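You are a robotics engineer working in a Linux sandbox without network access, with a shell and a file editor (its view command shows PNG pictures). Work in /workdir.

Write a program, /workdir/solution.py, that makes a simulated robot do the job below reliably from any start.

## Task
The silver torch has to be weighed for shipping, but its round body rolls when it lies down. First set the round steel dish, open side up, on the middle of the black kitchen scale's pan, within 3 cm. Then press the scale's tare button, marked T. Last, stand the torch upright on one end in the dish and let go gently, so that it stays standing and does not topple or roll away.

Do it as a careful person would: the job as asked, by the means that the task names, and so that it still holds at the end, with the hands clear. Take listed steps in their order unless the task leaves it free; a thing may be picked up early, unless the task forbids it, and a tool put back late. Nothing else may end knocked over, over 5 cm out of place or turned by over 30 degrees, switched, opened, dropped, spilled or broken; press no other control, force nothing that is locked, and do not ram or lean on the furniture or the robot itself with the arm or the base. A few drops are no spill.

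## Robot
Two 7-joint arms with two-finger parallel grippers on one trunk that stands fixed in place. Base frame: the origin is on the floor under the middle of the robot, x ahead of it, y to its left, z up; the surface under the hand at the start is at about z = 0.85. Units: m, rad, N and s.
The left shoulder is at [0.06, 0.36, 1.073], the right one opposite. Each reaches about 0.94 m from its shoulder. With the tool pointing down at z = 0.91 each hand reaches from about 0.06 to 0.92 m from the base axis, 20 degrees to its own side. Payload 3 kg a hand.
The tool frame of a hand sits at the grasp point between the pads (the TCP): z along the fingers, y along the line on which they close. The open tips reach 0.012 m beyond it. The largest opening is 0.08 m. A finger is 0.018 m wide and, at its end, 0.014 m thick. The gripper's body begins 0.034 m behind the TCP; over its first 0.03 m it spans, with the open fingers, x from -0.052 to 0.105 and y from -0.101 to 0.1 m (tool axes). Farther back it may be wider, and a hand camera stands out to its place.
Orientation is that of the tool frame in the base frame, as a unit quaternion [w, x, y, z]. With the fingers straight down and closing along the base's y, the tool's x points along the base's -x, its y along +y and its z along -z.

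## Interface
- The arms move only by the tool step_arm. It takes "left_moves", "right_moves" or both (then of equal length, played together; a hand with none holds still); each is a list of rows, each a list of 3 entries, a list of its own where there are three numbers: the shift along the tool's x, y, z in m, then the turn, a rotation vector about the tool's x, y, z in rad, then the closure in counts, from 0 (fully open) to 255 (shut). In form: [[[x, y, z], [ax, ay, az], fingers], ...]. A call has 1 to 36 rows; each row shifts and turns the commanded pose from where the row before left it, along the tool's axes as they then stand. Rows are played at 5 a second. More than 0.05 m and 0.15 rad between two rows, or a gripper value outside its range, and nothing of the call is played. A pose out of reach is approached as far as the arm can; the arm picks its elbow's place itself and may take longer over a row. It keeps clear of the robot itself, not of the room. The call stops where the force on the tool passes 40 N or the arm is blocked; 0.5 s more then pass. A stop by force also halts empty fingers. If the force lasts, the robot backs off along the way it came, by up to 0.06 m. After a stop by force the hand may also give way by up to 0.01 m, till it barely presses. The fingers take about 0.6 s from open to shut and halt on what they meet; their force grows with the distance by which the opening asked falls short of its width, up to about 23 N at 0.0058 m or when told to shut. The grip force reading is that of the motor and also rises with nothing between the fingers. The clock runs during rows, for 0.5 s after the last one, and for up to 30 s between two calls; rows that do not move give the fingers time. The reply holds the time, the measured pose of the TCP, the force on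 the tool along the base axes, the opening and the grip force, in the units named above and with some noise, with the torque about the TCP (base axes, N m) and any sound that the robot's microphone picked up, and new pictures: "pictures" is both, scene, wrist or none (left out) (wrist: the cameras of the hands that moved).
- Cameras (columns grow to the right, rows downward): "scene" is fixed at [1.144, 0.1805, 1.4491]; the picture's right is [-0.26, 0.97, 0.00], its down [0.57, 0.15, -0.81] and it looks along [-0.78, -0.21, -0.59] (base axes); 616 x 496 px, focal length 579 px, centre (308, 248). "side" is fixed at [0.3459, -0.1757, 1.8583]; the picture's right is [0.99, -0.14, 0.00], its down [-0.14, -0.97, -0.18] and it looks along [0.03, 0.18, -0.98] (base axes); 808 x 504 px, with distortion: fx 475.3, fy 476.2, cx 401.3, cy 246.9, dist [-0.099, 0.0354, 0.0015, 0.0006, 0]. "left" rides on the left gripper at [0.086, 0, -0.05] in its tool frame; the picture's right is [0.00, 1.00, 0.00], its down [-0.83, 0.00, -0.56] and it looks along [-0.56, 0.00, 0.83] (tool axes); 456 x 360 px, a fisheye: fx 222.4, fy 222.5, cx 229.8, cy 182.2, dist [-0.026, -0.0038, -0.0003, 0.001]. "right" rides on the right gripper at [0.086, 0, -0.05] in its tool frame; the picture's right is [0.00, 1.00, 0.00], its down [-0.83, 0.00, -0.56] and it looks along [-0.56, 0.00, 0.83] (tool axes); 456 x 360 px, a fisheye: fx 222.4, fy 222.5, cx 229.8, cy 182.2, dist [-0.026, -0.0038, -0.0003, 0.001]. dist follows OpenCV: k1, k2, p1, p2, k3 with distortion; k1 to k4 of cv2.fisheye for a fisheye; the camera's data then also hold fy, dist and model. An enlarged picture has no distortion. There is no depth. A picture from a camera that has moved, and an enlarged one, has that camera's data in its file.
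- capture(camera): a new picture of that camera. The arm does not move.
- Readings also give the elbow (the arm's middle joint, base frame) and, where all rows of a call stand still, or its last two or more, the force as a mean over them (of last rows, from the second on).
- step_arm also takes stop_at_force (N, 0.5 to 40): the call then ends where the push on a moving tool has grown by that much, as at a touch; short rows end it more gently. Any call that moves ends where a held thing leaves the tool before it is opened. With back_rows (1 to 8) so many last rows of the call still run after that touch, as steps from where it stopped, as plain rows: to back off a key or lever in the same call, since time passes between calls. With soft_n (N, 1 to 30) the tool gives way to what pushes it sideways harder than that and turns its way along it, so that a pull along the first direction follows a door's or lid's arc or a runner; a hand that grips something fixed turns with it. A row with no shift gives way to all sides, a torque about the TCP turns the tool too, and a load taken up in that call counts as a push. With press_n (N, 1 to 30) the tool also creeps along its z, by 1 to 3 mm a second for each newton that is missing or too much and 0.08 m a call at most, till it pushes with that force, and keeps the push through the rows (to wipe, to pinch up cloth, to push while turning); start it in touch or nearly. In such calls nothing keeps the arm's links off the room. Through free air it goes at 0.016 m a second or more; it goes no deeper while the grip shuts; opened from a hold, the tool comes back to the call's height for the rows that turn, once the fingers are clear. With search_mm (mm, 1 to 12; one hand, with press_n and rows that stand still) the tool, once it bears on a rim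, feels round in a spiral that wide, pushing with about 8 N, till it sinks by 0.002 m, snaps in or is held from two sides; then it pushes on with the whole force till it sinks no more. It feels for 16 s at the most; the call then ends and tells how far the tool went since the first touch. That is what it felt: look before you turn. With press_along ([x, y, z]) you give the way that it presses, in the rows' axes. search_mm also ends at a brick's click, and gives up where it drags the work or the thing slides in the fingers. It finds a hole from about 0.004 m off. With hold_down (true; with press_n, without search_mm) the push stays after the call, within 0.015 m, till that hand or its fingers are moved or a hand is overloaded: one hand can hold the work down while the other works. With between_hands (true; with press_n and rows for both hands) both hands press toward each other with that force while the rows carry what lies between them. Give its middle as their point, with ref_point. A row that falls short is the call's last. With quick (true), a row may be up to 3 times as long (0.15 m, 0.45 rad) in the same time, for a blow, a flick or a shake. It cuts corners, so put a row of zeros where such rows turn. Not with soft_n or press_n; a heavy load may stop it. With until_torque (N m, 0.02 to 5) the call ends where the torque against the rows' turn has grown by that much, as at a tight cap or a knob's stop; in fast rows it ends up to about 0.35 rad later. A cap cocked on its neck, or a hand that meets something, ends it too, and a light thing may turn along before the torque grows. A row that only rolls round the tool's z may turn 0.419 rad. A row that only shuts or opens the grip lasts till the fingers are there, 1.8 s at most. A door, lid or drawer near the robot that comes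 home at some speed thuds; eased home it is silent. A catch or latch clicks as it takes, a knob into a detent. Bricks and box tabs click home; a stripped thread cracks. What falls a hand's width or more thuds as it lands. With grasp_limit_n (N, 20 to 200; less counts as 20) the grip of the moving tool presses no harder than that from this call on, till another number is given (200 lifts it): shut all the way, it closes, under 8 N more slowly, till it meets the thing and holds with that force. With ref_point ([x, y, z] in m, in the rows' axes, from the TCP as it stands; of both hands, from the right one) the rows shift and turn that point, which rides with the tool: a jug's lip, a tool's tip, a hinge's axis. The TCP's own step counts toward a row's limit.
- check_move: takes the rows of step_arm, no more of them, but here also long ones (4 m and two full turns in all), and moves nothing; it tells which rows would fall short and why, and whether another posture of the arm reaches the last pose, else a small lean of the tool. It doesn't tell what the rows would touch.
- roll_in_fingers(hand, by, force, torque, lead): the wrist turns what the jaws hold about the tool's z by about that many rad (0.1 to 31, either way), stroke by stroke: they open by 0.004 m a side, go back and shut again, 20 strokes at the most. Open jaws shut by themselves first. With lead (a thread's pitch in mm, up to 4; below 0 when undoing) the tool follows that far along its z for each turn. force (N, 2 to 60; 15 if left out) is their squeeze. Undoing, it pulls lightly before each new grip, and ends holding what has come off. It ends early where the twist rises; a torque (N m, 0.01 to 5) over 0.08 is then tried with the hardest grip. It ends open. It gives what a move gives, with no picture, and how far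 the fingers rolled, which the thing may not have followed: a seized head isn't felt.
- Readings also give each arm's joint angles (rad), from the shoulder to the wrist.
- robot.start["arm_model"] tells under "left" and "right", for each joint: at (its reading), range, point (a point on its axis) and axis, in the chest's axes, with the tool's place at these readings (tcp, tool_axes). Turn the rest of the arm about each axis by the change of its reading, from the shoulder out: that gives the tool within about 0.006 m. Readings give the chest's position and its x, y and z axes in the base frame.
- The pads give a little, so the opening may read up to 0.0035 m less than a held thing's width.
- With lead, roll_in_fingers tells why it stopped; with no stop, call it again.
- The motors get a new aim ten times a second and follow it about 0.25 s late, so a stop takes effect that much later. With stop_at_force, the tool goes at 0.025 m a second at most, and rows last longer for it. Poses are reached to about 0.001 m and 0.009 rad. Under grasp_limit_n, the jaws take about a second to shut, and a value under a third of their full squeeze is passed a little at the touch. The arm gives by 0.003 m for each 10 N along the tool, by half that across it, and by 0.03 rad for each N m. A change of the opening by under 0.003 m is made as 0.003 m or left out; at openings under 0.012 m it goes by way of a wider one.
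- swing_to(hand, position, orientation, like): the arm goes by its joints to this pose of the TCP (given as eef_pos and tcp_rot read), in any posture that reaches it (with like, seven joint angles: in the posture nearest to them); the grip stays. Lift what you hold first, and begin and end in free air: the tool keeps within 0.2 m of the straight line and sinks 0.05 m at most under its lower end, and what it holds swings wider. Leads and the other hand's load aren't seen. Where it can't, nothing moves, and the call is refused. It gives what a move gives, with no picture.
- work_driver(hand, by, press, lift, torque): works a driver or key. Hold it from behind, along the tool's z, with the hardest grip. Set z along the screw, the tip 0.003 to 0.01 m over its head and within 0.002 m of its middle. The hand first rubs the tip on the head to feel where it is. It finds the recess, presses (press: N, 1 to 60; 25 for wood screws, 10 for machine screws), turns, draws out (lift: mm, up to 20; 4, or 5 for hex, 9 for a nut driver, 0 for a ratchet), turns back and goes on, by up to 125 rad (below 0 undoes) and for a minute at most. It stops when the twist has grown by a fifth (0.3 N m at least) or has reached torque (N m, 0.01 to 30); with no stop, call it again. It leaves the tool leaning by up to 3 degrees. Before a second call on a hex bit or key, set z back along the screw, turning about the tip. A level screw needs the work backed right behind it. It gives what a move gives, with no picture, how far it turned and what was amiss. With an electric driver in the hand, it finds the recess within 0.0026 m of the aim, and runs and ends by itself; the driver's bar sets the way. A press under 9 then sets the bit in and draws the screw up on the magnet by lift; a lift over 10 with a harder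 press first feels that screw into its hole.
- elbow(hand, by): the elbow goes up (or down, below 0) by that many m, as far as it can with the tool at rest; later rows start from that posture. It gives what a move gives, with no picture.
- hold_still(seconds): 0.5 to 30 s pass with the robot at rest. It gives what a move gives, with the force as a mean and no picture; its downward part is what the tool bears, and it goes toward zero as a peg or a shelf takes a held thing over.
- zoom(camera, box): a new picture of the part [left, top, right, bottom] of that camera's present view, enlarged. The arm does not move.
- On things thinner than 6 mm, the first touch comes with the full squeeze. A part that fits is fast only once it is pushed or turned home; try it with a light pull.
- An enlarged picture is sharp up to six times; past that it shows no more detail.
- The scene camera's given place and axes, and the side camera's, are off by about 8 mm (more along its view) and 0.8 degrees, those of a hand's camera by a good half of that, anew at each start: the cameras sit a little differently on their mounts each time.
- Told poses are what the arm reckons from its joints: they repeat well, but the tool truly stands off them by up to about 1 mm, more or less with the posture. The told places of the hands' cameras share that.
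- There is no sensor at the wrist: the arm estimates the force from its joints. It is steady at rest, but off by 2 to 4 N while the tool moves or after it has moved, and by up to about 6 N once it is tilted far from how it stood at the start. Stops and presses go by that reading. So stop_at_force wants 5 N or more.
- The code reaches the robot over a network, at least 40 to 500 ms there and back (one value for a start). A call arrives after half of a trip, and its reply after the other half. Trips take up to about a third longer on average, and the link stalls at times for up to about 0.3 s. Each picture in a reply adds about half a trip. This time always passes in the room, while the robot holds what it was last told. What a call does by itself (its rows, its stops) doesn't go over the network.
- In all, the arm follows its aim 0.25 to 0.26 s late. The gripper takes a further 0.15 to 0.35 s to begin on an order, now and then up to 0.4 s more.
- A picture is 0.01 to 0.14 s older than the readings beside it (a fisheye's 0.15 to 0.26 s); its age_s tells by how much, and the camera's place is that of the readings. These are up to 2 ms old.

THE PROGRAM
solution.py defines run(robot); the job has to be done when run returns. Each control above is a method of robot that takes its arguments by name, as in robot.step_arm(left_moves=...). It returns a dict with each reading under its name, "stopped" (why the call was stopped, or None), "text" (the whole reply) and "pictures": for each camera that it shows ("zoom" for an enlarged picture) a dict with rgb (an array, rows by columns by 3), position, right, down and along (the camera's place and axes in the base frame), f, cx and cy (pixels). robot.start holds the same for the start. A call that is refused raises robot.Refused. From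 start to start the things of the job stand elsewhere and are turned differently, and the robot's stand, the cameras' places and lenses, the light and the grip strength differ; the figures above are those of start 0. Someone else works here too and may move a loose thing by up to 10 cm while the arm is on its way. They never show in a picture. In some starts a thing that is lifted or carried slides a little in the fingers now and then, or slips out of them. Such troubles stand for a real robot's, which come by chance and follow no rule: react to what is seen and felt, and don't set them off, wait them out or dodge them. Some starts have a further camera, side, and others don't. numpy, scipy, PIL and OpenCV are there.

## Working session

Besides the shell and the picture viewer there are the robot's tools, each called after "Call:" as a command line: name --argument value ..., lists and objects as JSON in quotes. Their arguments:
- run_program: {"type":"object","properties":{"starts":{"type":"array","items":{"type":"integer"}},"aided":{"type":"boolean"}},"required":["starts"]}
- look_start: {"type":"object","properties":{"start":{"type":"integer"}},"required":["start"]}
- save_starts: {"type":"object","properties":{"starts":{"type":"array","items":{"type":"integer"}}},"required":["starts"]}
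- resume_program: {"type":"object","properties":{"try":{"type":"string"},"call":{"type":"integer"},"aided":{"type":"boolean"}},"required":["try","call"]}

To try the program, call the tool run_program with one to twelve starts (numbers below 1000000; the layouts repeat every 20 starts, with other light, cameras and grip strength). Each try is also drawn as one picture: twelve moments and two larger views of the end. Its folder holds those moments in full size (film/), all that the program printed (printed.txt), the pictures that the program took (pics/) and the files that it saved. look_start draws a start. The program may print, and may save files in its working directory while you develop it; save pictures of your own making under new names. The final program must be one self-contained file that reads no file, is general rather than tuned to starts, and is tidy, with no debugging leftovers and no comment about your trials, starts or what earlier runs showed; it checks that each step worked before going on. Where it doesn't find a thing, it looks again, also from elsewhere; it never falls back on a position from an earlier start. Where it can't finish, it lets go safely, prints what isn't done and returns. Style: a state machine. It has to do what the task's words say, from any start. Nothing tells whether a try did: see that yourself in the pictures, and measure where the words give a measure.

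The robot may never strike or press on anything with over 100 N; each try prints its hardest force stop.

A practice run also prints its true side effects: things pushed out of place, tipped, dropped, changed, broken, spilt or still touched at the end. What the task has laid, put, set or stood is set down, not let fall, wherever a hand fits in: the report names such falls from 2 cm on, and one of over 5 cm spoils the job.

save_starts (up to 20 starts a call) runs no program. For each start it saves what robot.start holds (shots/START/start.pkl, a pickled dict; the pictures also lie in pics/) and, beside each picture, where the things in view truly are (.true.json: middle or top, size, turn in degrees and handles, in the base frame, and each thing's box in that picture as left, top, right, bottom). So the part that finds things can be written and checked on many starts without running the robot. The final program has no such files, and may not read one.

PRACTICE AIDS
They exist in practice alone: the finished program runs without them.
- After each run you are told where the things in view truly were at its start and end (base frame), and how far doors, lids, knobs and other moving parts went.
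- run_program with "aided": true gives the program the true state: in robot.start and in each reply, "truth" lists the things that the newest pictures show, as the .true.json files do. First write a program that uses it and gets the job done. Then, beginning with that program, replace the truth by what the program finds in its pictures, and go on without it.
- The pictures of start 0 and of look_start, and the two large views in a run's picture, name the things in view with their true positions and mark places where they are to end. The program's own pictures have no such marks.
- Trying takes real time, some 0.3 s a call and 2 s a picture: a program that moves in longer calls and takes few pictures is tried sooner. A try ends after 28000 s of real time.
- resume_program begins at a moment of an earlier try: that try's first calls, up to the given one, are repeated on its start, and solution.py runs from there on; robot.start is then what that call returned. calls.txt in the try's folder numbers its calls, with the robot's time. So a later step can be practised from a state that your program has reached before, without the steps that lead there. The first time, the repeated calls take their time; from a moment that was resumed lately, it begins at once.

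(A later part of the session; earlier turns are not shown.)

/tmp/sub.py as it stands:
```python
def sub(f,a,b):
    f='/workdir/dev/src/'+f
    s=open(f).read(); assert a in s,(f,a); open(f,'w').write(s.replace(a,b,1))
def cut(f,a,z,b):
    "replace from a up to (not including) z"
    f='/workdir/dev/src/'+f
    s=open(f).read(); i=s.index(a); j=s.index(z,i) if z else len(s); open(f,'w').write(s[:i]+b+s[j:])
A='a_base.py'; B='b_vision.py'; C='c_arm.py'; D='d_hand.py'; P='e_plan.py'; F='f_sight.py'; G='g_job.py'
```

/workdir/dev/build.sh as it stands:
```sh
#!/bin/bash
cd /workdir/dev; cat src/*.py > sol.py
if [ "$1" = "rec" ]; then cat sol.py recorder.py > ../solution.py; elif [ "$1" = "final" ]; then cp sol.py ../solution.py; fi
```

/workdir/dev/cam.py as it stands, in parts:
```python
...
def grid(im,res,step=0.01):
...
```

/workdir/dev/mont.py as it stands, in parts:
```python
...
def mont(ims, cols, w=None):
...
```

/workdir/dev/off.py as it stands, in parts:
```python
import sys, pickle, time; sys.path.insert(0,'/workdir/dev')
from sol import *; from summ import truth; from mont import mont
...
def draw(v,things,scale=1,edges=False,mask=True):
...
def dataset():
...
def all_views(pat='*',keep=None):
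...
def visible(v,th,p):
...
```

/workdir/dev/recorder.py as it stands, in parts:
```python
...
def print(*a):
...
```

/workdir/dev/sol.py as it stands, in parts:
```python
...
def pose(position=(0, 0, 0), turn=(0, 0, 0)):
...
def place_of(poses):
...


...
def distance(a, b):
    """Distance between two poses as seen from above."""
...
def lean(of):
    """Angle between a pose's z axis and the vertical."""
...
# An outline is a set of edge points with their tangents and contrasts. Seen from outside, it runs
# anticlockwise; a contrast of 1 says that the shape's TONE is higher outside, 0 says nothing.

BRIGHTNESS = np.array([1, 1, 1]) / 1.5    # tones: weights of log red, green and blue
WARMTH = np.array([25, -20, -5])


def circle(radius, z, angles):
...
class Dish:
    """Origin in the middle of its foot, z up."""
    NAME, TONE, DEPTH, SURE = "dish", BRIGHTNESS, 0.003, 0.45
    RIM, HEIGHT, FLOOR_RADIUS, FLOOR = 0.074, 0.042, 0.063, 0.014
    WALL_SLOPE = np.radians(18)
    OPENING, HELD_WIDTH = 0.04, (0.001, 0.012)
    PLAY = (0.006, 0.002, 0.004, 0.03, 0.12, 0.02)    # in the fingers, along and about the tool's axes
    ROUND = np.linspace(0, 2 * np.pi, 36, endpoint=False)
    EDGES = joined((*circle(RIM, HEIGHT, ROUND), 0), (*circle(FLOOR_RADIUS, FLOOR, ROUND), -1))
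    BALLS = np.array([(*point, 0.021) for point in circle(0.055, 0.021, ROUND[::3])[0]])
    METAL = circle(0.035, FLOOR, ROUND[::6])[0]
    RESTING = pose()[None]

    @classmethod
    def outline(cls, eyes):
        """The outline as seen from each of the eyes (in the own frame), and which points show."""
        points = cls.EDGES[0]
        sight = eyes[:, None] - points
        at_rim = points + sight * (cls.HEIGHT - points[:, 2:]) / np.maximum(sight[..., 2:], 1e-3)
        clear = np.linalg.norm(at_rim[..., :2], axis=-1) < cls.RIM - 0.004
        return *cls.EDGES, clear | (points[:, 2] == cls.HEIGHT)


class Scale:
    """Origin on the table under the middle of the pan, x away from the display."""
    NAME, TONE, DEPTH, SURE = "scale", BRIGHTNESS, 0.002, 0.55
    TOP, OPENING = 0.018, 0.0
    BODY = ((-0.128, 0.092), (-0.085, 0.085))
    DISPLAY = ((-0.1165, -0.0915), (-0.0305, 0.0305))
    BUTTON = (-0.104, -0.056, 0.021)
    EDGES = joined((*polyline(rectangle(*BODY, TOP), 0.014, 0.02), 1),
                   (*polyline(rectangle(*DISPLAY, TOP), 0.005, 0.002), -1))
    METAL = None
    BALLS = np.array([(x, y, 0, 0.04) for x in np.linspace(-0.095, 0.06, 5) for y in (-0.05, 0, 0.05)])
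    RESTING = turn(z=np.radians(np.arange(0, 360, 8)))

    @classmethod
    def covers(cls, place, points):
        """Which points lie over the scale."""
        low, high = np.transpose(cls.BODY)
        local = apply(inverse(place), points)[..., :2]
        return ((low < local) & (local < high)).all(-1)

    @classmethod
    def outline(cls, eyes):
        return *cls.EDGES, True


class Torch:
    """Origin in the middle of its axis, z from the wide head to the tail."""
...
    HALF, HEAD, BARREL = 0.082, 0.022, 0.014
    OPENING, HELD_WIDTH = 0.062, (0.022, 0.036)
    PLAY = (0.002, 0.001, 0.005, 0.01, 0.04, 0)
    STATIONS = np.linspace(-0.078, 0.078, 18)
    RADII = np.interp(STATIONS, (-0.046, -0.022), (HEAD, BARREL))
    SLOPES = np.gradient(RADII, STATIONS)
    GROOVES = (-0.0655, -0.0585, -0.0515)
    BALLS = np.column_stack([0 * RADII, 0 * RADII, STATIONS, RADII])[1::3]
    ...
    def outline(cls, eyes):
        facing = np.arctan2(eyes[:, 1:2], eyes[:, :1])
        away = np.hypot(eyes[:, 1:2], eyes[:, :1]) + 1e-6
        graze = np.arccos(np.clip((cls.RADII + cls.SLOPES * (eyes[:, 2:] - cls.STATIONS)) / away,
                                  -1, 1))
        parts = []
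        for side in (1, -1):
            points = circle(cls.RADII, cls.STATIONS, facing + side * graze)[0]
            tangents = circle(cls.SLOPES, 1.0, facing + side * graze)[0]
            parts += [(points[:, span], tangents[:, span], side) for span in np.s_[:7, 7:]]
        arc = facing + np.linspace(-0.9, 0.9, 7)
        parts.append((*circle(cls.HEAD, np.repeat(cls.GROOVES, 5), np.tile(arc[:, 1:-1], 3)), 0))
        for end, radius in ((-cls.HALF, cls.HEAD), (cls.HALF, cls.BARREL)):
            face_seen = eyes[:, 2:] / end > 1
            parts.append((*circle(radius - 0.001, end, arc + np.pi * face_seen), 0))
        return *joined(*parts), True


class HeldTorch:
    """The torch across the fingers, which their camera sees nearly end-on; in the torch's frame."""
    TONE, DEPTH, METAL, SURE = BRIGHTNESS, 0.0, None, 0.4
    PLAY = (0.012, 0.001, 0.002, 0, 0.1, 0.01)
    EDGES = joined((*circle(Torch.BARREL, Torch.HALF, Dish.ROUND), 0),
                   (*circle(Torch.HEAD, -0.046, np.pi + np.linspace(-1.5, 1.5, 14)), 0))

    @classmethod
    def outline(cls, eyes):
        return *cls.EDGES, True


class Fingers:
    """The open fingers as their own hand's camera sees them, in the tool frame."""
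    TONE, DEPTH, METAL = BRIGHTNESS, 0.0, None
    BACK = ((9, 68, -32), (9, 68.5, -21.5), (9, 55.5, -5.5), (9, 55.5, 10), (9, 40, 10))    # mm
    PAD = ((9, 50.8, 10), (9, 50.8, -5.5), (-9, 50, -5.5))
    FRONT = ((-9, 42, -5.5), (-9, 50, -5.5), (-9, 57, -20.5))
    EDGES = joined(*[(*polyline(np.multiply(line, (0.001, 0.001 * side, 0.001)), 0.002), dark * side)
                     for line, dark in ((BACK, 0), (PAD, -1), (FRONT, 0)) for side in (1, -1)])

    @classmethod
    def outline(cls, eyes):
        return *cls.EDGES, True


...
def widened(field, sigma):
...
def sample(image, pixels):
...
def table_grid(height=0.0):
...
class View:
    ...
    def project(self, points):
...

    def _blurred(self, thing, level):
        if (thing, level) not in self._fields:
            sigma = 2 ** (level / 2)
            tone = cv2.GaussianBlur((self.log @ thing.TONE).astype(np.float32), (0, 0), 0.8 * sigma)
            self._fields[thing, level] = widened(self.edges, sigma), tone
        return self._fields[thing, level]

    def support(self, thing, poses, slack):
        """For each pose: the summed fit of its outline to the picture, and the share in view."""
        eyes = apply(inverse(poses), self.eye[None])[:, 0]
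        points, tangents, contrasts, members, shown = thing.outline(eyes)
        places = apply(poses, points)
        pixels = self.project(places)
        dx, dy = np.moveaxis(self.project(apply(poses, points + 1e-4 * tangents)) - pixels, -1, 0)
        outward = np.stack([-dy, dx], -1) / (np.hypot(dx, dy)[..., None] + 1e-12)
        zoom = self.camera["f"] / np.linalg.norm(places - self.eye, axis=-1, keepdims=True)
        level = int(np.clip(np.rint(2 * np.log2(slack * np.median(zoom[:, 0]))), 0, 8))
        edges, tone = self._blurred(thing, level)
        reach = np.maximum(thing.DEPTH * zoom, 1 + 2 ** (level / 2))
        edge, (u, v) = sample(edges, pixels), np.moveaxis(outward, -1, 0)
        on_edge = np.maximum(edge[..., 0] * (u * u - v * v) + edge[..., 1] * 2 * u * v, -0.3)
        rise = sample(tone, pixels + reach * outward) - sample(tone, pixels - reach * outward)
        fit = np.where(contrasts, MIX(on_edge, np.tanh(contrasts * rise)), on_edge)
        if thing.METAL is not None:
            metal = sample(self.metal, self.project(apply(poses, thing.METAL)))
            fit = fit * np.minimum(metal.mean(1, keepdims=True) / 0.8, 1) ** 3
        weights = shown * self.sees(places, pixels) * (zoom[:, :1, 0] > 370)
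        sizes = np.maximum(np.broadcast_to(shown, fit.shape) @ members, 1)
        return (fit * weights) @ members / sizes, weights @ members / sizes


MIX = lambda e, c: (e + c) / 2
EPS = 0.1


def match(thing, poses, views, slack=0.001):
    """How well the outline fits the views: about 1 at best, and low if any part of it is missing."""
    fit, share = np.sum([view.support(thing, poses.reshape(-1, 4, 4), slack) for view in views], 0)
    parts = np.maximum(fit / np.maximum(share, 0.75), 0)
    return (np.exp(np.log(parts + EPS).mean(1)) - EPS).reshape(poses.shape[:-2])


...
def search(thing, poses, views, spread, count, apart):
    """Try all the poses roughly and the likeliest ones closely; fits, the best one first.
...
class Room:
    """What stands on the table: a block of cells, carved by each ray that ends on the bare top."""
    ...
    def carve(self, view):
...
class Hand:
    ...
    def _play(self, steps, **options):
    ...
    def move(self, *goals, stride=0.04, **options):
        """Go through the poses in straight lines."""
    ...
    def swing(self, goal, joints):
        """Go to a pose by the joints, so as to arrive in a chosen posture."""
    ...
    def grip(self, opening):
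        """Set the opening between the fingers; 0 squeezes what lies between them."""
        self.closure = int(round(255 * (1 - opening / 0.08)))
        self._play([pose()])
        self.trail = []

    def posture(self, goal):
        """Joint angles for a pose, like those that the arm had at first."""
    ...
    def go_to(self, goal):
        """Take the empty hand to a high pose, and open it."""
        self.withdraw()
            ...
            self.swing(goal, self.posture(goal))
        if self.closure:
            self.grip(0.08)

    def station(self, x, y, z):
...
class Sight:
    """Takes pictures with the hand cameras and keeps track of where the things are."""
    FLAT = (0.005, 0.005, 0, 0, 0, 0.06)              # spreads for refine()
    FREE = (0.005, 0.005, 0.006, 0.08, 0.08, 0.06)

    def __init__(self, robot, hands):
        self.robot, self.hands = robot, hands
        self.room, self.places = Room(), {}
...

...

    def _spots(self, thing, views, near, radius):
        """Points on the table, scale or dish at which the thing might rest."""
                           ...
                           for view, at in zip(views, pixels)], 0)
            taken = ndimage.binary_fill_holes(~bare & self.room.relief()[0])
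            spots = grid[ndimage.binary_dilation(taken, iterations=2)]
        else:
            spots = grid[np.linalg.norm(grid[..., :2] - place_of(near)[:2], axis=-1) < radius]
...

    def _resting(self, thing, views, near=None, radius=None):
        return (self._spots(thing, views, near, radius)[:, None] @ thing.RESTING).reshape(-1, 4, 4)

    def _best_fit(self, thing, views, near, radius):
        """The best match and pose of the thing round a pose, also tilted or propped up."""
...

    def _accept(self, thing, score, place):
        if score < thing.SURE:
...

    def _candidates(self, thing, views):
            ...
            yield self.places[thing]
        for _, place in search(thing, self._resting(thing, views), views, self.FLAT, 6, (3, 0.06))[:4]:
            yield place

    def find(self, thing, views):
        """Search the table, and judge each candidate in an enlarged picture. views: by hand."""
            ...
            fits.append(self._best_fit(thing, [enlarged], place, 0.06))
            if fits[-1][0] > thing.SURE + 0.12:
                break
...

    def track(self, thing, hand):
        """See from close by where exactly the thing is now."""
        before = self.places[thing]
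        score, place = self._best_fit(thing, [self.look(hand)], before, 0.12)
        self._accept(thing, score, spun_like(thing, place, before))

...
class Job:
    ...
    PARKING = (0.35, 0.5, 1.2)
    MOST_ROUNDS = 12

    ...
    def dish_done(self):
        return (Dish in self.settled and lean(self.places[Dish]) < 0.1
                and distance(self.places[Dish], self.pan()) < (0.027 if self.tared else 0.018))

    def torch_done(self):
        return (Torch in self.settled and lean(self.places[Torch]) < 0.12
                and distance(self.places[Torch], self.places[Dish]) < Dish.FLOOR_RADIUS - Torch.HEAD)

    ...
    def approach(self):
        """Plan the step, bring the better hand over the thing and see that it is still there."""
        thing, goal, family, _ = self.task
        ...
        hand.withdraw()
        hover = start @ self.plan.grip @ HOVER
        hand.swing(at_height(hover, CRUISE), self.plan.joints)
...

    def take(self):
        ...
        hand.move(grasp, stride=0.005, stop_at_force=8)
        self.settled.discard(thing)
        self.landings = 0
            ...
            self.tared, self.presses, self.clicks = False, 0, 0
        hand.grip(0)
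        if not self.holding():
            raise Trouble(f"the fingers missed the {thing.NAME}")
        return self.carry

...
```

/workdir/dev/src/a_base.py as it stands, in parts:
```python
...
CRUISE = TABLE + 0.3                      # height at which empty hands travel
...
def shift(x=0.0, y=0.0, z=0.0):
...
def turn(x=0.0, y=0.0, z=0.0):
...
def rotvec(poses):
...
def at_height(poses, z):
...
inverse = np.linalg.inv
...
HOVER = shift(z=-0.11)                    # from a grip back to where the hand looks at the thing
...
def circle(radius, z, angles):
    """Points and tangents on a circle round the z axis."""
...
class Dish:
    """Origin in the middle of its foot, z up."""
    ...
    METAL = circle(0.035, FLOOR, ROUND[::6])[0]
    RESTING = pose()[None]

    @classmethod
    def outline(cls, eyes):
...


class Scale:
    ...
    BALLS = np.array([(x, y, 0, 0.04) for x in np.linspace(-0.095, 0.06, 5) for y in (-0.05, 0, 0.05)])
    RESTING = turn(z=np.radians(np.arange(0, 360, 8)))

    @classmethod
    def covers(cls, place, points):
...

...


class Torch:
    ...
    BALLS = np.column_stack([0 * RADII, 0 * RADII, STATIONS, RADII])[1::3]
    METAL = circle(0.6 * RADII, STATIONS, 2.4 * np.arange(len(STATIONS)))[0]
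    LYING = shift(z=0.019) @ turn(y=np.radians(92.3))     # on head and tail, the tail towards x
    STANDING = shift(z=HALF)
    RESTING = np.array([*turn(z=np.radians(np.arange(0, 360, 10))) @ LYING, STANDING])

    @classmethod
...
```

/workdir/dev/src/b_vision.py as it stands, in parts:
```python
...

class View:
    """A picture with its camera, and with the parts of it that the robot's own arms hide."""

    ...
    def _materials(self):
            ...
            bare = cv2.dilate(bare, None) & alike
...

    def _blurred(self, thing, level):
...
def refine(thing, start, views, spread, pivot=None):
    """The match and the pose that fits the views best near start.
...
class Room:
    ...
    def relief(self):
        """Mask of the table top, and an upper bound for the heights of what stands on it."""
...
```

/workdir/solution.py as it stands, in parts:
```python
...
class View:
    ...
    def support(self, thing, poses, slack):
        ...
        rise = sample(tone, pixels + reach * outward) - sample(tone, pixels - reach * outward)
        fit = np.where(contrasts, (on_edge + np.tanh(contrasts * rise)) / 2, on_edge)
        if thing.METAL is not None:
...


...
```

```bash
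cd /workdir/dev; cat > /tmp/ev2.py <<'E'
import sys; sys.path.insert(0,'/workdir/dev')
from off import *
import sol
sol.print=lambda *a:None
VAR={'mul':(lambda e,c:e*(0.7+0.3*c),0.1),'half':(lambda e,c:e*(0.85+0.15*c),0.1),'edge':(lambda e,c:e,0.1),'help':(lambda e,c:e*0.85+0.15*np.maximum(c,0),0.1)}
S=Sight.__new__(Sight); prev=None; done=set()
for n,k,v,tp in all_views('*',lambda n,k,e,tp:k!='zoom' and e[2]>1.19):
    if k=='left': prev=v; continue
    if len(tp)<3 or prev is None: continue
    key=(n.split(':')[0],*place_of(tp[Torch]).round(1))
    if key in done: continue
    done.add(key); vs=[prev,v]
    S.room=Room(); [S.room.carve(x) for x in vs]; S.places={Scale:tp[Scale],Dish:tp[Dish]}
    o=n[4:]+(' S' if lean(tp[Torch])<1 else '  ')
    for var in sys.argv[1:]:
        sol.MIX,sol.EPS=VAR[var]
        f=search(Torch,S._resting(Torch,vs),vs,S.FLAT,6,(3,0.06))
        ok=[distance(p,tp[Torch])<0.05 for s,p in f]
        o+=' | %s rank %d %.2f vs %.2f'%(var,ok.index(True) if any(ok) else -1,max([s for (s,p),a in zip(f,ok) if a]+[0]),max([s for (s,p),a in zip(f,ok) if not a]))
    print(o,flush=True)
E
(python /tmp/ev2.py mul half > /tmp/o1 2>&1 &  python /tmp/ev2.py help edge > /tmp/o2 2>&1; wait); paste /tmp/o1 <(cut -d'|' -f2- /tmp/o2)
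```

```text
start21:14   | mul rank 0 0.35 vs 0.24 | half rank 0 0.35 vs 0.25	 help rank 0 0.40 vs 0.27 | edge rank 0 0.36 vs 0.27
start22:4   | mul rank -1 0.00 vs 0.23 | half rank -1 0.00 vs 0.26	 help rank -1 0.00 vs 0.27 | edge rank -1 0.00 vs 0.28
start25:4   | mul rank -1 0.00 vs 0.23 | half rank -1 0.00 vs 0.24	 help rank -1 0.00 vs 0.25 | edge rank -1 0.00 vs 0.27
start28:4   | mul rank -1 0.00 vs 0.24 | half rank -1 0.00 vs 0.25	 help rank -1 0.00 vs 0.27 | edge rank -1 0.00 vs 0.27
start32:4   | mul rank -1 0.00 vs 0.23 | half rank -1 0.00 vs 0.24	 help rank -1 0.00 vs 0.24 | edge rank -1 0.00 vs 0.27
start37:4   | mul rank 0 0.37 vs 0.21 | half rank 0 0.37 vs 0.23	 help rank 0 0.39 vs 0.25 | edge rank 0 0.37 vs 0.27
start41:6   | mul rank 0 0.30 vs 0.22 | half rank 0 0.30 vs 0.25	 help rank 0 0.35 vs 0.25 | edge rank 0 0.30 vs 0.27
start41:152   | mul rank 0 0.26 vs 0.21 | half rank 0 0.26 vs 0.22	 help rank 0 0.31 vs 0.24 | edge rank 0 0.26 vs 0.25
start45:6   | mul rank 0 0.32 vs 0.21 | half rank 0 0.33 vs 0.22	 help rank 0 0.35 vs 0.23 | edge rank 0 0.34 vs 0.24
start40:5   | mul rank 0 0.34 vs 0.21 | half rank 0 0.35 vs 0.26	 help rank 0 0.37 vs 0.28 | edge rank 0 0.36 vs 0.30
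start40:91   | mul rank 0 0.34 vs 0.20 | half rank 0 0.35 vs 0.26	 help rank 0 0.36 vs 0.28 | edge rank 0 0.36 vs 0.30
start40:140 S | mul rank 0 0.37 vs 0.21 | half rank 0 0.43 vs 0.25	 help rank 0 0.45 vs 0.27 | edge rank 0 0.48 vs 0.29
start42:5   | mul rank 0 0.38 vs 0.23 | half rank 0 0.39 vs 0.25	 help rank 0 0.40 vs 0.27 | edge rank 0 0.40 vs 0.27
start42:90   | mul rank 0 0.35 vs 0.24 | half rank 0 0.36 vs 0.26	 help rank 0 0.38 vs 0.27 | edge rank 0 0.38 vs 0.28
start42:117 S | mul rank 0 0.31 vs 0.24 | half rank 0 0.36 vs 0.26	 help rank 0 0.38 vs 0.27 | edge rank 0 0.41 vs 0.28
start43:6   | mul rank 0 0.40 vs 0.21 | half rank 0 0.41 vs 0.26	 help rank 0 0.42 vs 0.27 | edge rank 0 0.42 vs 0.29
start43:103 S | mul rank 0 0.32 vs 0.21 | half rank 0 0.38 vs 0.24	 help rank 0 0.39 vs 0.25 | edge rank 0 0.43 vs 0.28
start46:5   | mul rank 0 0.38 vs 0.23 | half rank 0 0.40 vs 0.25	 help rank 0 0.40 vs 0.26 | edge rank 0 0.41 vs 0.26
start46:77 S | mul rank 0 0.23 vs 0.21 | half rank 0 0.28 vs 0.23	 help rank 0 0.29 vs 0.25 | edge rank 0 0.32 vs 0.27
```

```bash
cd /workdir/dev; PYTHONPATH=/tmp python - <<'E'
from sub import *
sub(A,'''# anticlockwise; a contrast of 1 says that the shape's TONE is higher outside, 0 says nothing.

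BRIGHTNESS = np.array([1, 1, 1]) / 1.5    # tones: weights of log red, green and blue
WARMTH = np.array([25, -20, -5])

''','''# anticlockwise; a contrast of 1 says that it is brighter outside, -1 darker, and 0 says nothing.
''')
sub(A,'NAME, TONE, DEPTH, SURE = "dish", BRIGHTNESS, 0.003, 0.45','NAME, DEPTH, SURE = "dish", 0.003, 0.42')
sub(A,'NAME, TONE, DEPTH, SURE = "scale", BRIGHTNESS, 0.002, 0.55','NAME, DEPTH, SURE = "scale", 0.002, 0.5')
sub(A,'NAME, TONE, DEPTH, SURE = "torch", WARMTH, 0.009, 0.38','NAME, DEPTH, SURE = "torch", 0.0, 0.38')
sub(A,'TONE, DEPTH, METAL, SURE = BRIGHTNESS, 0.0,','DEPTH, METAL, SURE = 0.0,')
sub(A,'TONE, DEPTH, METAL = BRIGHTNESS, 0.0, None','DEPTH, METAL = 0.0, None')
sub(A,'tangents[:, span], side) for','tangents[:, span], 0) for')
cut(B,'    def _blurred','    def support','''    def _blurred(self, level):
        if level not in self._fields:
            sigma = 2 ** (level / 2)
            light = cv2.GaussianBlur(2 * self.log.mean(2), (0, 0), 0.8 * sigma)
            self._fields[level] = widened(self.edges, sigma), light
        return self._fields[level]

''')
sub(B,"edges, tone = self._blurred(thing, level)","edges, light = self._blurred(level)")
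sub(B,"sample(tone, pixels + reach * outward) - sample(tone,","sample(light, pixels + reach * outward) - sample(light,")
sub(B,"MIX(on_edge, np.tanh(contrasts * rise))","(on_edge + np.tanh(contrasts * rise)) / 2")
sub(B,'''MIX = lambda e, c: (e + c) / 2
EPS = 0.1


''','')
sub(B,"parts + EPS).mean(1)) - EPS)","parts + 0.1).mean(1)) - 0.1)")
E
./build.sh; cat > /tmp/a.py <<'E'
import sys; sys.path.insert(0,'/workdir/dev')
from off import *
import sol
sol.print=lambda *a:None
S=Sight.__new__(Sight)
for n,vs,tp in dataset():
    if n[0]=='s': break
    S.room=Room(); [S.room.carve(v) for v in vs]; S.places={Scale:tp[Scale],Dish:tp[Dish]}
    o=n
    for th in (Torch,Dish,Scale):
        f=search(th,S._resting(th,vs),vs,S.FLAT,6,(3,0.06)); ok=[distance(p,tp[th])<0.05 for s,p in f]
        o+=' | rank %d %.2f vs %.2f'%(ok.index(True) if any(ok) else -1,max([s for (s,p),a in zip(f,ok) if a]+[0]),max([s for (s,p),a in zip(f,ok) if not a]))
    print(o)
E
cat > /tmp/b.py <<'E'
import sys; sys.path.insert(0,'/workdir/dev')
from off import *
import sol
sol.print=lambda *a:None
S=Sight.__new__(Sight); R=[]
for n,k,v,tp in all_views('*',lambda n,k,e,tp:k=='zoom' and n>'009'):
    if len(tp)<3: continue
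    t=tp[Torch]; vis=visible(v,Torch,t); S.places=tp
    if vis==1 and (lean(t)>1.5 or lean(t)<.01): lab='T'; at=t
    elif vis==0:
        g=table_grid().reshape(1,-1,3); px=v.project(g)[0]; at=pose(g[0,np.linalg.norm(px-228,axis=1).argmin()]); lab='F'
    else: continue
    s,p=S._best_fit(Torch,[v],at,0.06); im=np.ascontiguousarray(draw(v,[(Torch,p)],1)); cv2.putText(im,'%s %.2f'%(n[9:],s),(5,25),0,0.8,(0,0,255),2); R.append((lab,s,im))
T=sorted([r for r in R if r[0]=='T'],key=lambda r:r[1]); F=sorted([r for r in R if r[0]=='F'],key=lambda r:-r[1])
print([round(r[1],2) for r in T]); print([round(r[1],2) for r in F[:20]])
cv2.imwrite('/tmp/x.png',mont([r[2] for r in T[:5]+F[:5]],5,320))
E
(python /tmp/a.py > /tmp/o1 2>&1 &  python /tmp/b.py > /tmp/o2 2>&1; wait); cat /tmp/o1 /tmp/o2
```

```text
007_start21 | rank 1 0.27 vs 0.31 | rank 0 0.78 vs 0.22 | rank 0 0.76 vs 0.44
007_start22 | rank 0 0.33 vs 0.28 | rank 0 0.76 vs 0.25 | rank 0 0.77 vs 0.42
007_start25 | rank 0 0.40 vs 0.26 | rank 0 0.75 vs 0.25 | rank 0 0.67 vs 0.42
007_start28 | rank 0 0.41 vs 0.27 | rank 0 0.74 vs 0.26 | rank 0 0.77 vs 0.42
007_start32 | rank 0 0.36 vs 0.27 | rank 1 0.24 vs 0.26 | rank 0 0.69 vs 0.42
007_start37 | rank 0 0.37 vs 0.33 | rank 0 0.78 vs 0.25 | rank 0 0.81 vs 0.37
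008_start41 | rank 0 0.30 vs 0.27 | rank 1 0.18 vs 0.20 | rank 0 0.71 vs 0.42
008_start45 | rank 0 0.34 vs 0.24 | rank 0 0.73 vs 0.22 | rank 0 0.73 vs 0.42
[0.37, 0.39, 0.4, 0.4, 0.41, 0.42, 0.43, 0.44, 0.45, 0.45, 0.47, 0.51, 0.51, 0.53, 0.54, 0.55, 0.55, 0.55, 0.56, 0.57, 0.57, 0.57, 0.58, 0.58, 0.58, 0.58, 0.59, 0.59, 0.6, 0.61, 0.62, 0.62, 0.62, 0.63, 0.64, 0.64, 0.65, 0.66, 0.66, 0.66, 0.67, 0.67, 0.67, 0.68, 0.68, 0.69, 0.69, 0.69, 0.69, 0.7, 0.7, 0.7, 0.7, 0.71, 0.71, 0.72, 0.75, 0.75, 0.76, 0.76, 0.77, 0.77, 0.77]
[0.41, 0.37, 0.36, 0.34, 0.34, 0.31, 0.3, 0.29, 0.29, 0.29, 0.28, 0.28, 0.28, 0.28, 0.28, 0.28, 0.27, 0.27, 0.27, 0.27]
```

View /tmp/x.png

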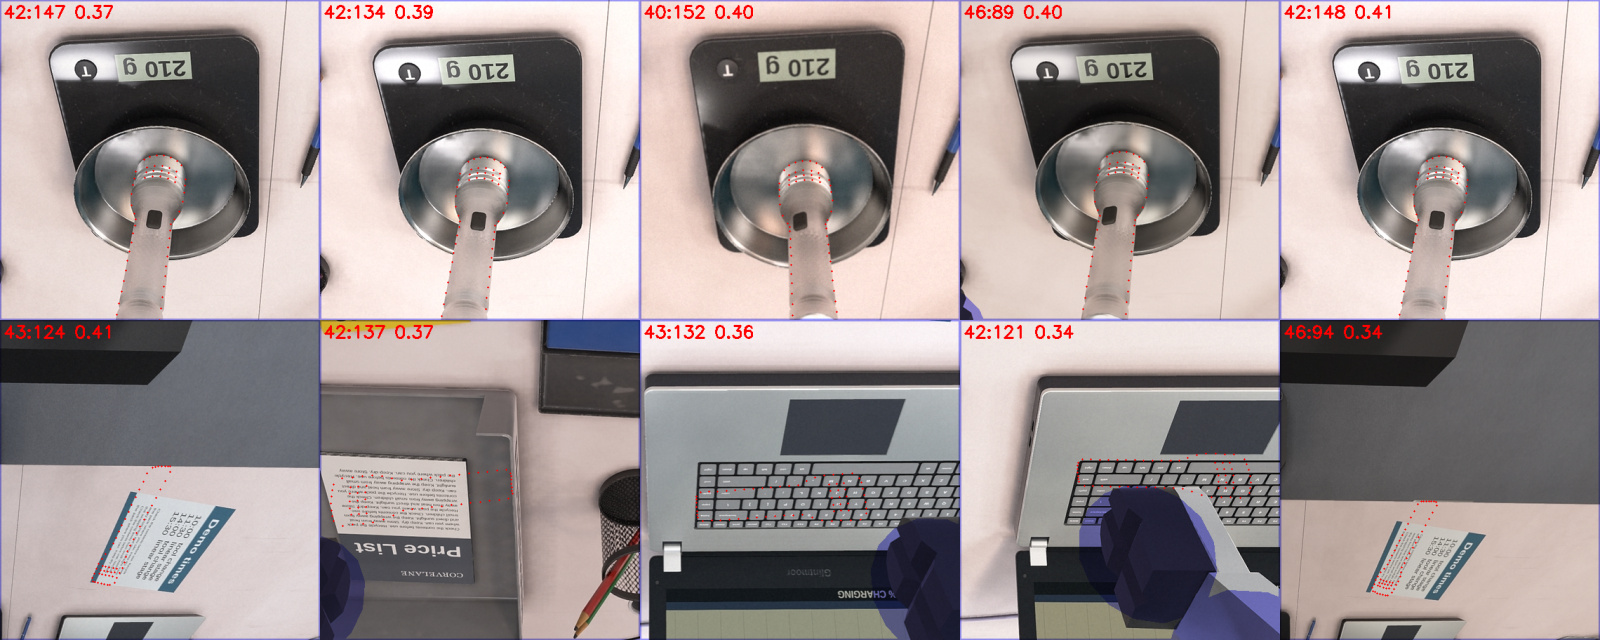

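```bash
cd /workdir/dev; PYTHONPATH=/tmp python - <<'E'
from sub import *
sub(A,"    METAL = circle(0.6 * RADII, STATIONS, 2.4 * np.arange(len(STATIONS)))[0]\n","    METAL = np.delete(circle(0.5 * RADII, STATIONS, 2.4 * np.arange(18))[0], (1, 2, 3, 7, 8), 0)\n")
sub(B,"        return np.float32(bare), np.float32((light > level - 0.9) & (off_colour < 0.11))\n",
'''        marks = cv2.morphologyEx(light, cv2.MORPH_BLACKHAT, np.ones((7, 7)))
        printed = cv2.dilate(marks, np.ones((7, 7))) > INK
        return np.float32(bare), np.float32((light > level - 0.9) & (off_colour < 0.11) & ~printed)
''')
sub(B,"class View:","import os; INK = float(os.environ.get('INK', 0.3))\nclass View:")
sub(F,'''            taken = ndimage.binary_fill_holes(~bare & self.room.relief()[0])
            spots = grid[ndimage.binary_dilation(taken, iterations=2)]
''','''            top = self.room.relief()[0]
            taken = ndimage.binary_dilation(~bare & top, iterations=7)
            spots = grid[ndimage.binary_erosion(taken, iterations=5, border_value=1) & top]
''')
E
./build.sh; for k in 0.2 0.3; do (INK=$k python /tmp/a.py > /tmp/o1 2>&1 &  INK=$k python /tmp/b.py > /tmp/o2 2>&1; wait); cat /tmp/o1 /tmp/o2; done
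```

```text
007_start21 | rank 3 0.23 vs 0.31 | rank 0 0.78 vs 0.22 | rank 0 0.76 vs 0.44
007_start22 | rank -1 0.00 vs 0.28 | rank 0 0.76 vs 0.26 | rank 0 0.77 vs 0.42
007_start25 | rank -1 0.00 vs 0.26 | rank 0 0.75 vs 0.25 | rank 0 0.67 vs 0.42
007_start28 | rank 1 0.25 vs 0.27 | rank 0 0.74 vs 0.26 | rank 0 0.77 vs 0.42
007_start32 | rank 0 0.36 vs 0.27 | rank 0 0.68 vs 0.26 | rank 0 0.69 vs 0.42
007_start37 | rank 0 0.37 vs 0.33 | rank 0 0.78 vs 0.21 | rank 0 0.81 vs 0.40
008_start41 | rank 0 0.27 vs 0.27 | rank 0 0.67 vs 0.20 | rank 0 0.71 vs 0.42
008_start45 | rank 0 0.25 vs 0.24 | rank 0 0.73 vs 0.24 | rank 0 0.73 vs 0.42
[0.35, 0.38, 0.4, 0.41, 0.41, 0.43, 0.45, 0.45, 0.48, 0.51, 0.51, 0.52, 0.53, 0.53, 0.54, 0.55, 0.55, 0.55, 0.56, 0.56, 0.57, 0.57, 0.58, 0.58, 0.58, 0.58, 0.58, 0.59, 0.6, 0.62, 0.62, 0.62, 0.63, 0.63, 0.64, 0.64, 0.65, 0.65, 0.66, 0.66, 0.66, 0.66, 0.66, 0.67, 0.67, 0.68, 0.68, 0.69, 0.69, 0.69, 0.7, 0.7, 0.7, 0.7, 0.71, 0.72, 0.72, 0.75, 0.76, 0.76, 0.77, 0.77, 0.78]
[0.39, 0.34, 0.31, 0.3, 0.28, 0.25, 0.25, 0.24, 0.24, 0.24, 0.24, 0.24, 0.23, 0.23, 0.22, 0.22, 0.22, 0.22, 0.22, 0.22]
007_start21 | rank 1 0.27 vs 0.31 | rank 0 0.78 vs 0.22 | rank 0 0.76 vs 0.44
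007_start22 | rank 0 0.30 vs 0.28 | rank 0 0.76 vs 0.26 | rank 0 0.77 vs 0.42
007_start25 | rank 0 0.39 vs 0.27 | rank 0 0.75 vs 0.25 | rank 0 0.67 vs 0.42
007_start28 | rank 0 0.41 vs 0.27 | rank 0 0.74 vs 0.26 | rank 0 0.77 vs 0.42
007_start32 | rank 0 0.36 vs 0.27 | rank 0 0.68 vs 0.26 | rank 0 0.69 vs 0.42
007_start37 | rank 0 0.37 vs 0.33 | rank 0 0.78 vs 0.21 | rank 0 0.81 vs 0.40
008_start41 | rank 0 0.27 vs 0.27 | rank 0 0.67 vs 0.20 | rank 0 0.71 vs 0.42
008_start45 | rank 0 0.32 vs 0.24 | rank 0 0.73 vs 0.24 | rank 0 0.73 vs 0.42
[0.34, 0.35, 0.38, 0.4, 0.41, 0.42, 0.44, 0.45, 0.45, 0.51, 0.51, 0.52, 0.53, 0.54, 0.55, 0.55, 0.55, 0.56, 0.57, 0.57, 0.57, 0.58, 0.58, 0.58, 0.58, 0.59, 0.6, 0.6, 0.61, 0.62, 0.62, 0.62, 0.63, 0.64, 0.64, 0.65, 0.66, 0.66, 0.66, 0.66, 0.67, 0.67, 0.68, 0.68, 0.69, 0.69, 0.69, 0.7, 0.7, 0.7, 0.7, 0.7, 0.71, 0.71, 0.72, 0.75, 0.75, 0.76, 0.76, 0.77, 0.77, 0.77, 0.77]
[0.41, 0.34, 0.3, 0.28, 0.26, 0.26, 0.26, 0.25, 0.25, 0.25, 0.24, 0.24, 0.24, 0.23, 0.23, 0.23, 0.22, 0.22, 0.22, 0.22]
```

View /tmp/x.png

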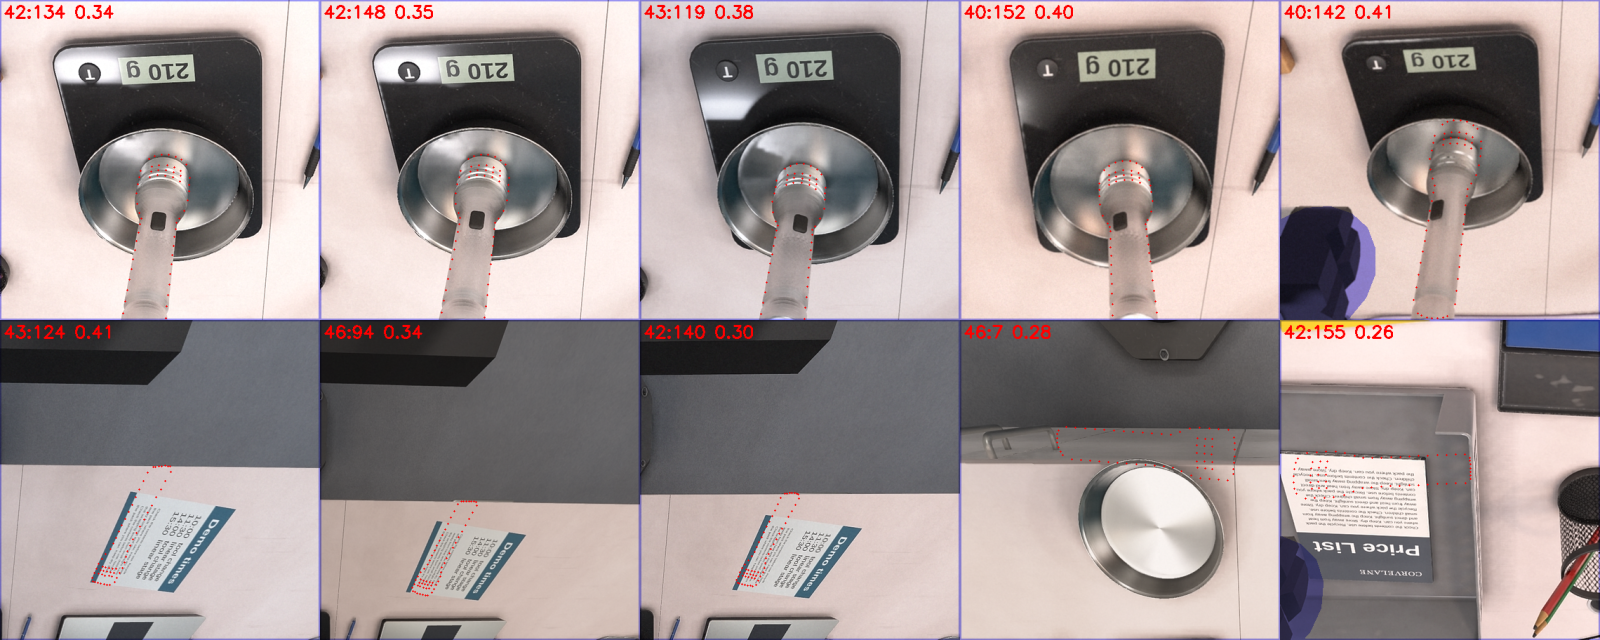

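```bash
cd /workdir/dev; PYTHONPATH=/tmp python - <<'E'
from sub import *
sub(B,"import os; INK = float(os.environ.get('INK', 0.3))\n","")
sub(B,'''        marks = cv2.morphologyEx(light, cv2.MORPH_BLACKHAT, np.ones((7, 7)))
        printed = cv2.dilate(marks, np.ones((7, 7))) > INK
''','''        letter = np.ones((3, 3) if self.camera.get("model") == "fisheye" else (7, 7))
        printed = cv2.dilate(cv2.morphologyEx(light, cv2.MORPH_BLACKHAT, letter), letter) > 0.3
''')
sub(A,'"torch", 0.0, 0.38','"torch", 0.0, 0.4')
sub(A,'''    RESTING = pose()[None]
''','''    RESTING = pose()[None]
    PROPPED = turn(z=ROUND[::3]) @ shift(z=0.012) @ turn(y=0.2)
''')
sub(A,'''    RESTING = turn(z=np.radians(np.arange(0, 360, 8)))
''','''    RESTING = turn(z=np.radians(np.arange(0, 360, 8)))
    PROPPED = None
''')
sub(A,'''    RESTING = np.array([*turn(z=np.radians(np.arange(0, 360, 10))) @ LYING, STANDING])
''','''    RESTING = np.array([*turn(z=Dish.ROUND) @ LYING, STANDING])
    TILTS = np.array([-0.42, -0.28, -0.14, 0.14, 0.28, 0.42])
    PROPPED = np.concatenate(turn(z=Dish.ROUND[:, None]) @ shift(z=0.018 + HALF * abs(TILTS))
                             @ turn(y=np.pi / 2 + TILTS))
''')
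cut(F,'    def _resting(','    def _accept','''    def _search(self, thing, views, spots, attitudes, spread, count=4, apart=(0.5, 0.025)):
        return search(thing, np.concatenate(spots[:, None] @ attitudes), views, spread, count, apart)

    def _best_fit(self, thing, views, near, radius):
        """The best match and pose of the thing round a pose: at rest, or else propped up."""
        spots = self._spots(thing, views, near, radius)
        score, place = self._search(thing, views, spots, thing.RESTING, self.FLAT)[0]
        print("fit", thing.NAME, round(score, 2), np.round(place_of(place), 3), round(lean(place), 2))
        if score < thing.SURE + self.CERTAIN and thing.PROPPED is not None:
            fits = [refine(thing, start, views, self.FREE) for start in (place, near)]
            fits += self._search(thing, views, spots, thing.PROPPED, self.FREE, 2)
            loose = max(fits, key=lambda fit: fit[0])
            print("loose", thing.NAME, round(loose[0], 2), np.round(place_of(loose[1]), 3), round(lean(loose[1]), 2))
            if loose[0] > max(score, thing.SURE) + 0.08:
                return loose
        return score, place

''')
cut(F,'        for _, place in search(thing, self._resting','    def find','''        spots = self._spots(thing, views)
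        for _, place in self._search(thing, views, spots, thing.RESTING, self.FLAT, 6, (3, 0.06)):
            yield place

''')
sub(F,"def _spots(self, thing, views, near, radius):","def _spots(self, thing, views, near=None, radius=None):")
sub(F,"thing.SURE + 0.12:","thing.SURE + self.CERTAIN:")
sub(F,"    FREE = (0.005, 0.005, 0.006, 0.08, 0.08, 0.06)\n","    FREE = (0.005, 0.005, 0.006, 0.08, 0.08, 0.06)\n    CERTAIN = 0.1                                     # so far over SURE, a match ends the search\n")
sub(F,"def track(self, thing, hand):","def track(self, thing, hand, radius):")
sub(F,"before, 0.12)","before, radius)")
cut(G,'        hover = start @ self.plan.grip @ HOVER','        self.settled.discard','''        hand.swing(at_height(start @ self.plan.grip @ HOVER, CRUISE), self.plan.joints)
        return self.close_in

    def close_in(self):
        """Come down in two stages, and see at each that the thing is where the plan has it."""
        thing, hand = self.task.thing, self.hand
        planned = self.places[thing]
        for stage, opening, radius in ((HOVER, 0.08, 0.12), (shift(z=-0.045), thing.OPENING, 0.04)):
            hand.grip(opening)
            hand.move(self.places[thing] @ self.plan.grip @ stage)
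            self.sight.track(thing, hand, radius)
            change = inverse(planned) @ self.places[thing]
            if np.linalg.norm(place_of(change)) > 0.02 or np.linalg.norm(rotvec(change)) > 0.2:
                print(f"The {thing.NAME} is not where it was seen before.")
                return self.choose
        return self.press if thing is Scale else self.take

    def take(self):
        thing, hand = self.task.thing, self.hand
        grasp = self.places[thing] @ self.plan.grip
        hand.move(grasp @ shift(z=-0.04), grasp, stride=0.005, stop_at_force=8)
''')
sub(G,'"""Plan the step, bring the better hand over the thing and see that it is still there."""','"""Plan the step for both hands, and bring the better one high over the thing."""')
sub(G,'''        hand.grip(0)
        hand.move(shift(z=0.01) @ self.places[Scale] @ self.plan.grip, stride=0.02)
''','''        hand.move(shift(z=0.01) @ self.places[Scale] @ self.plan.grip, stride=0.005, stop_at_force=8)
''')
sub(G,"lean(self.places[Dish]) < 0.1\n","lean(self.places[Dish]) < 0.15\n")
sub(G,"lean(self.places[Torch]) < 0.12","lean(self.places[Torch]) < 0.3")
sub(G,"MOST_ROUNDS = 12","MOST_ROUNDS = 22")
sub(D,'''        self.closure = int(round(255 * (1 - opening / 0.08)))
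        self._play([pose()])
        self.trail = []
''','''        closure = int(round(255 * (1 - opening / 0.08)))
        if closure != self.closure:
            self.closure, self.trail = closure, []
            self._play([pose()])
''')
sub(D,'''        if self.closure:
            self.grip(0.08)
''','''        self.grip(0.08)
''')
E
./build.sh rec; python -c "import sol"
```

```text
(no output)
```

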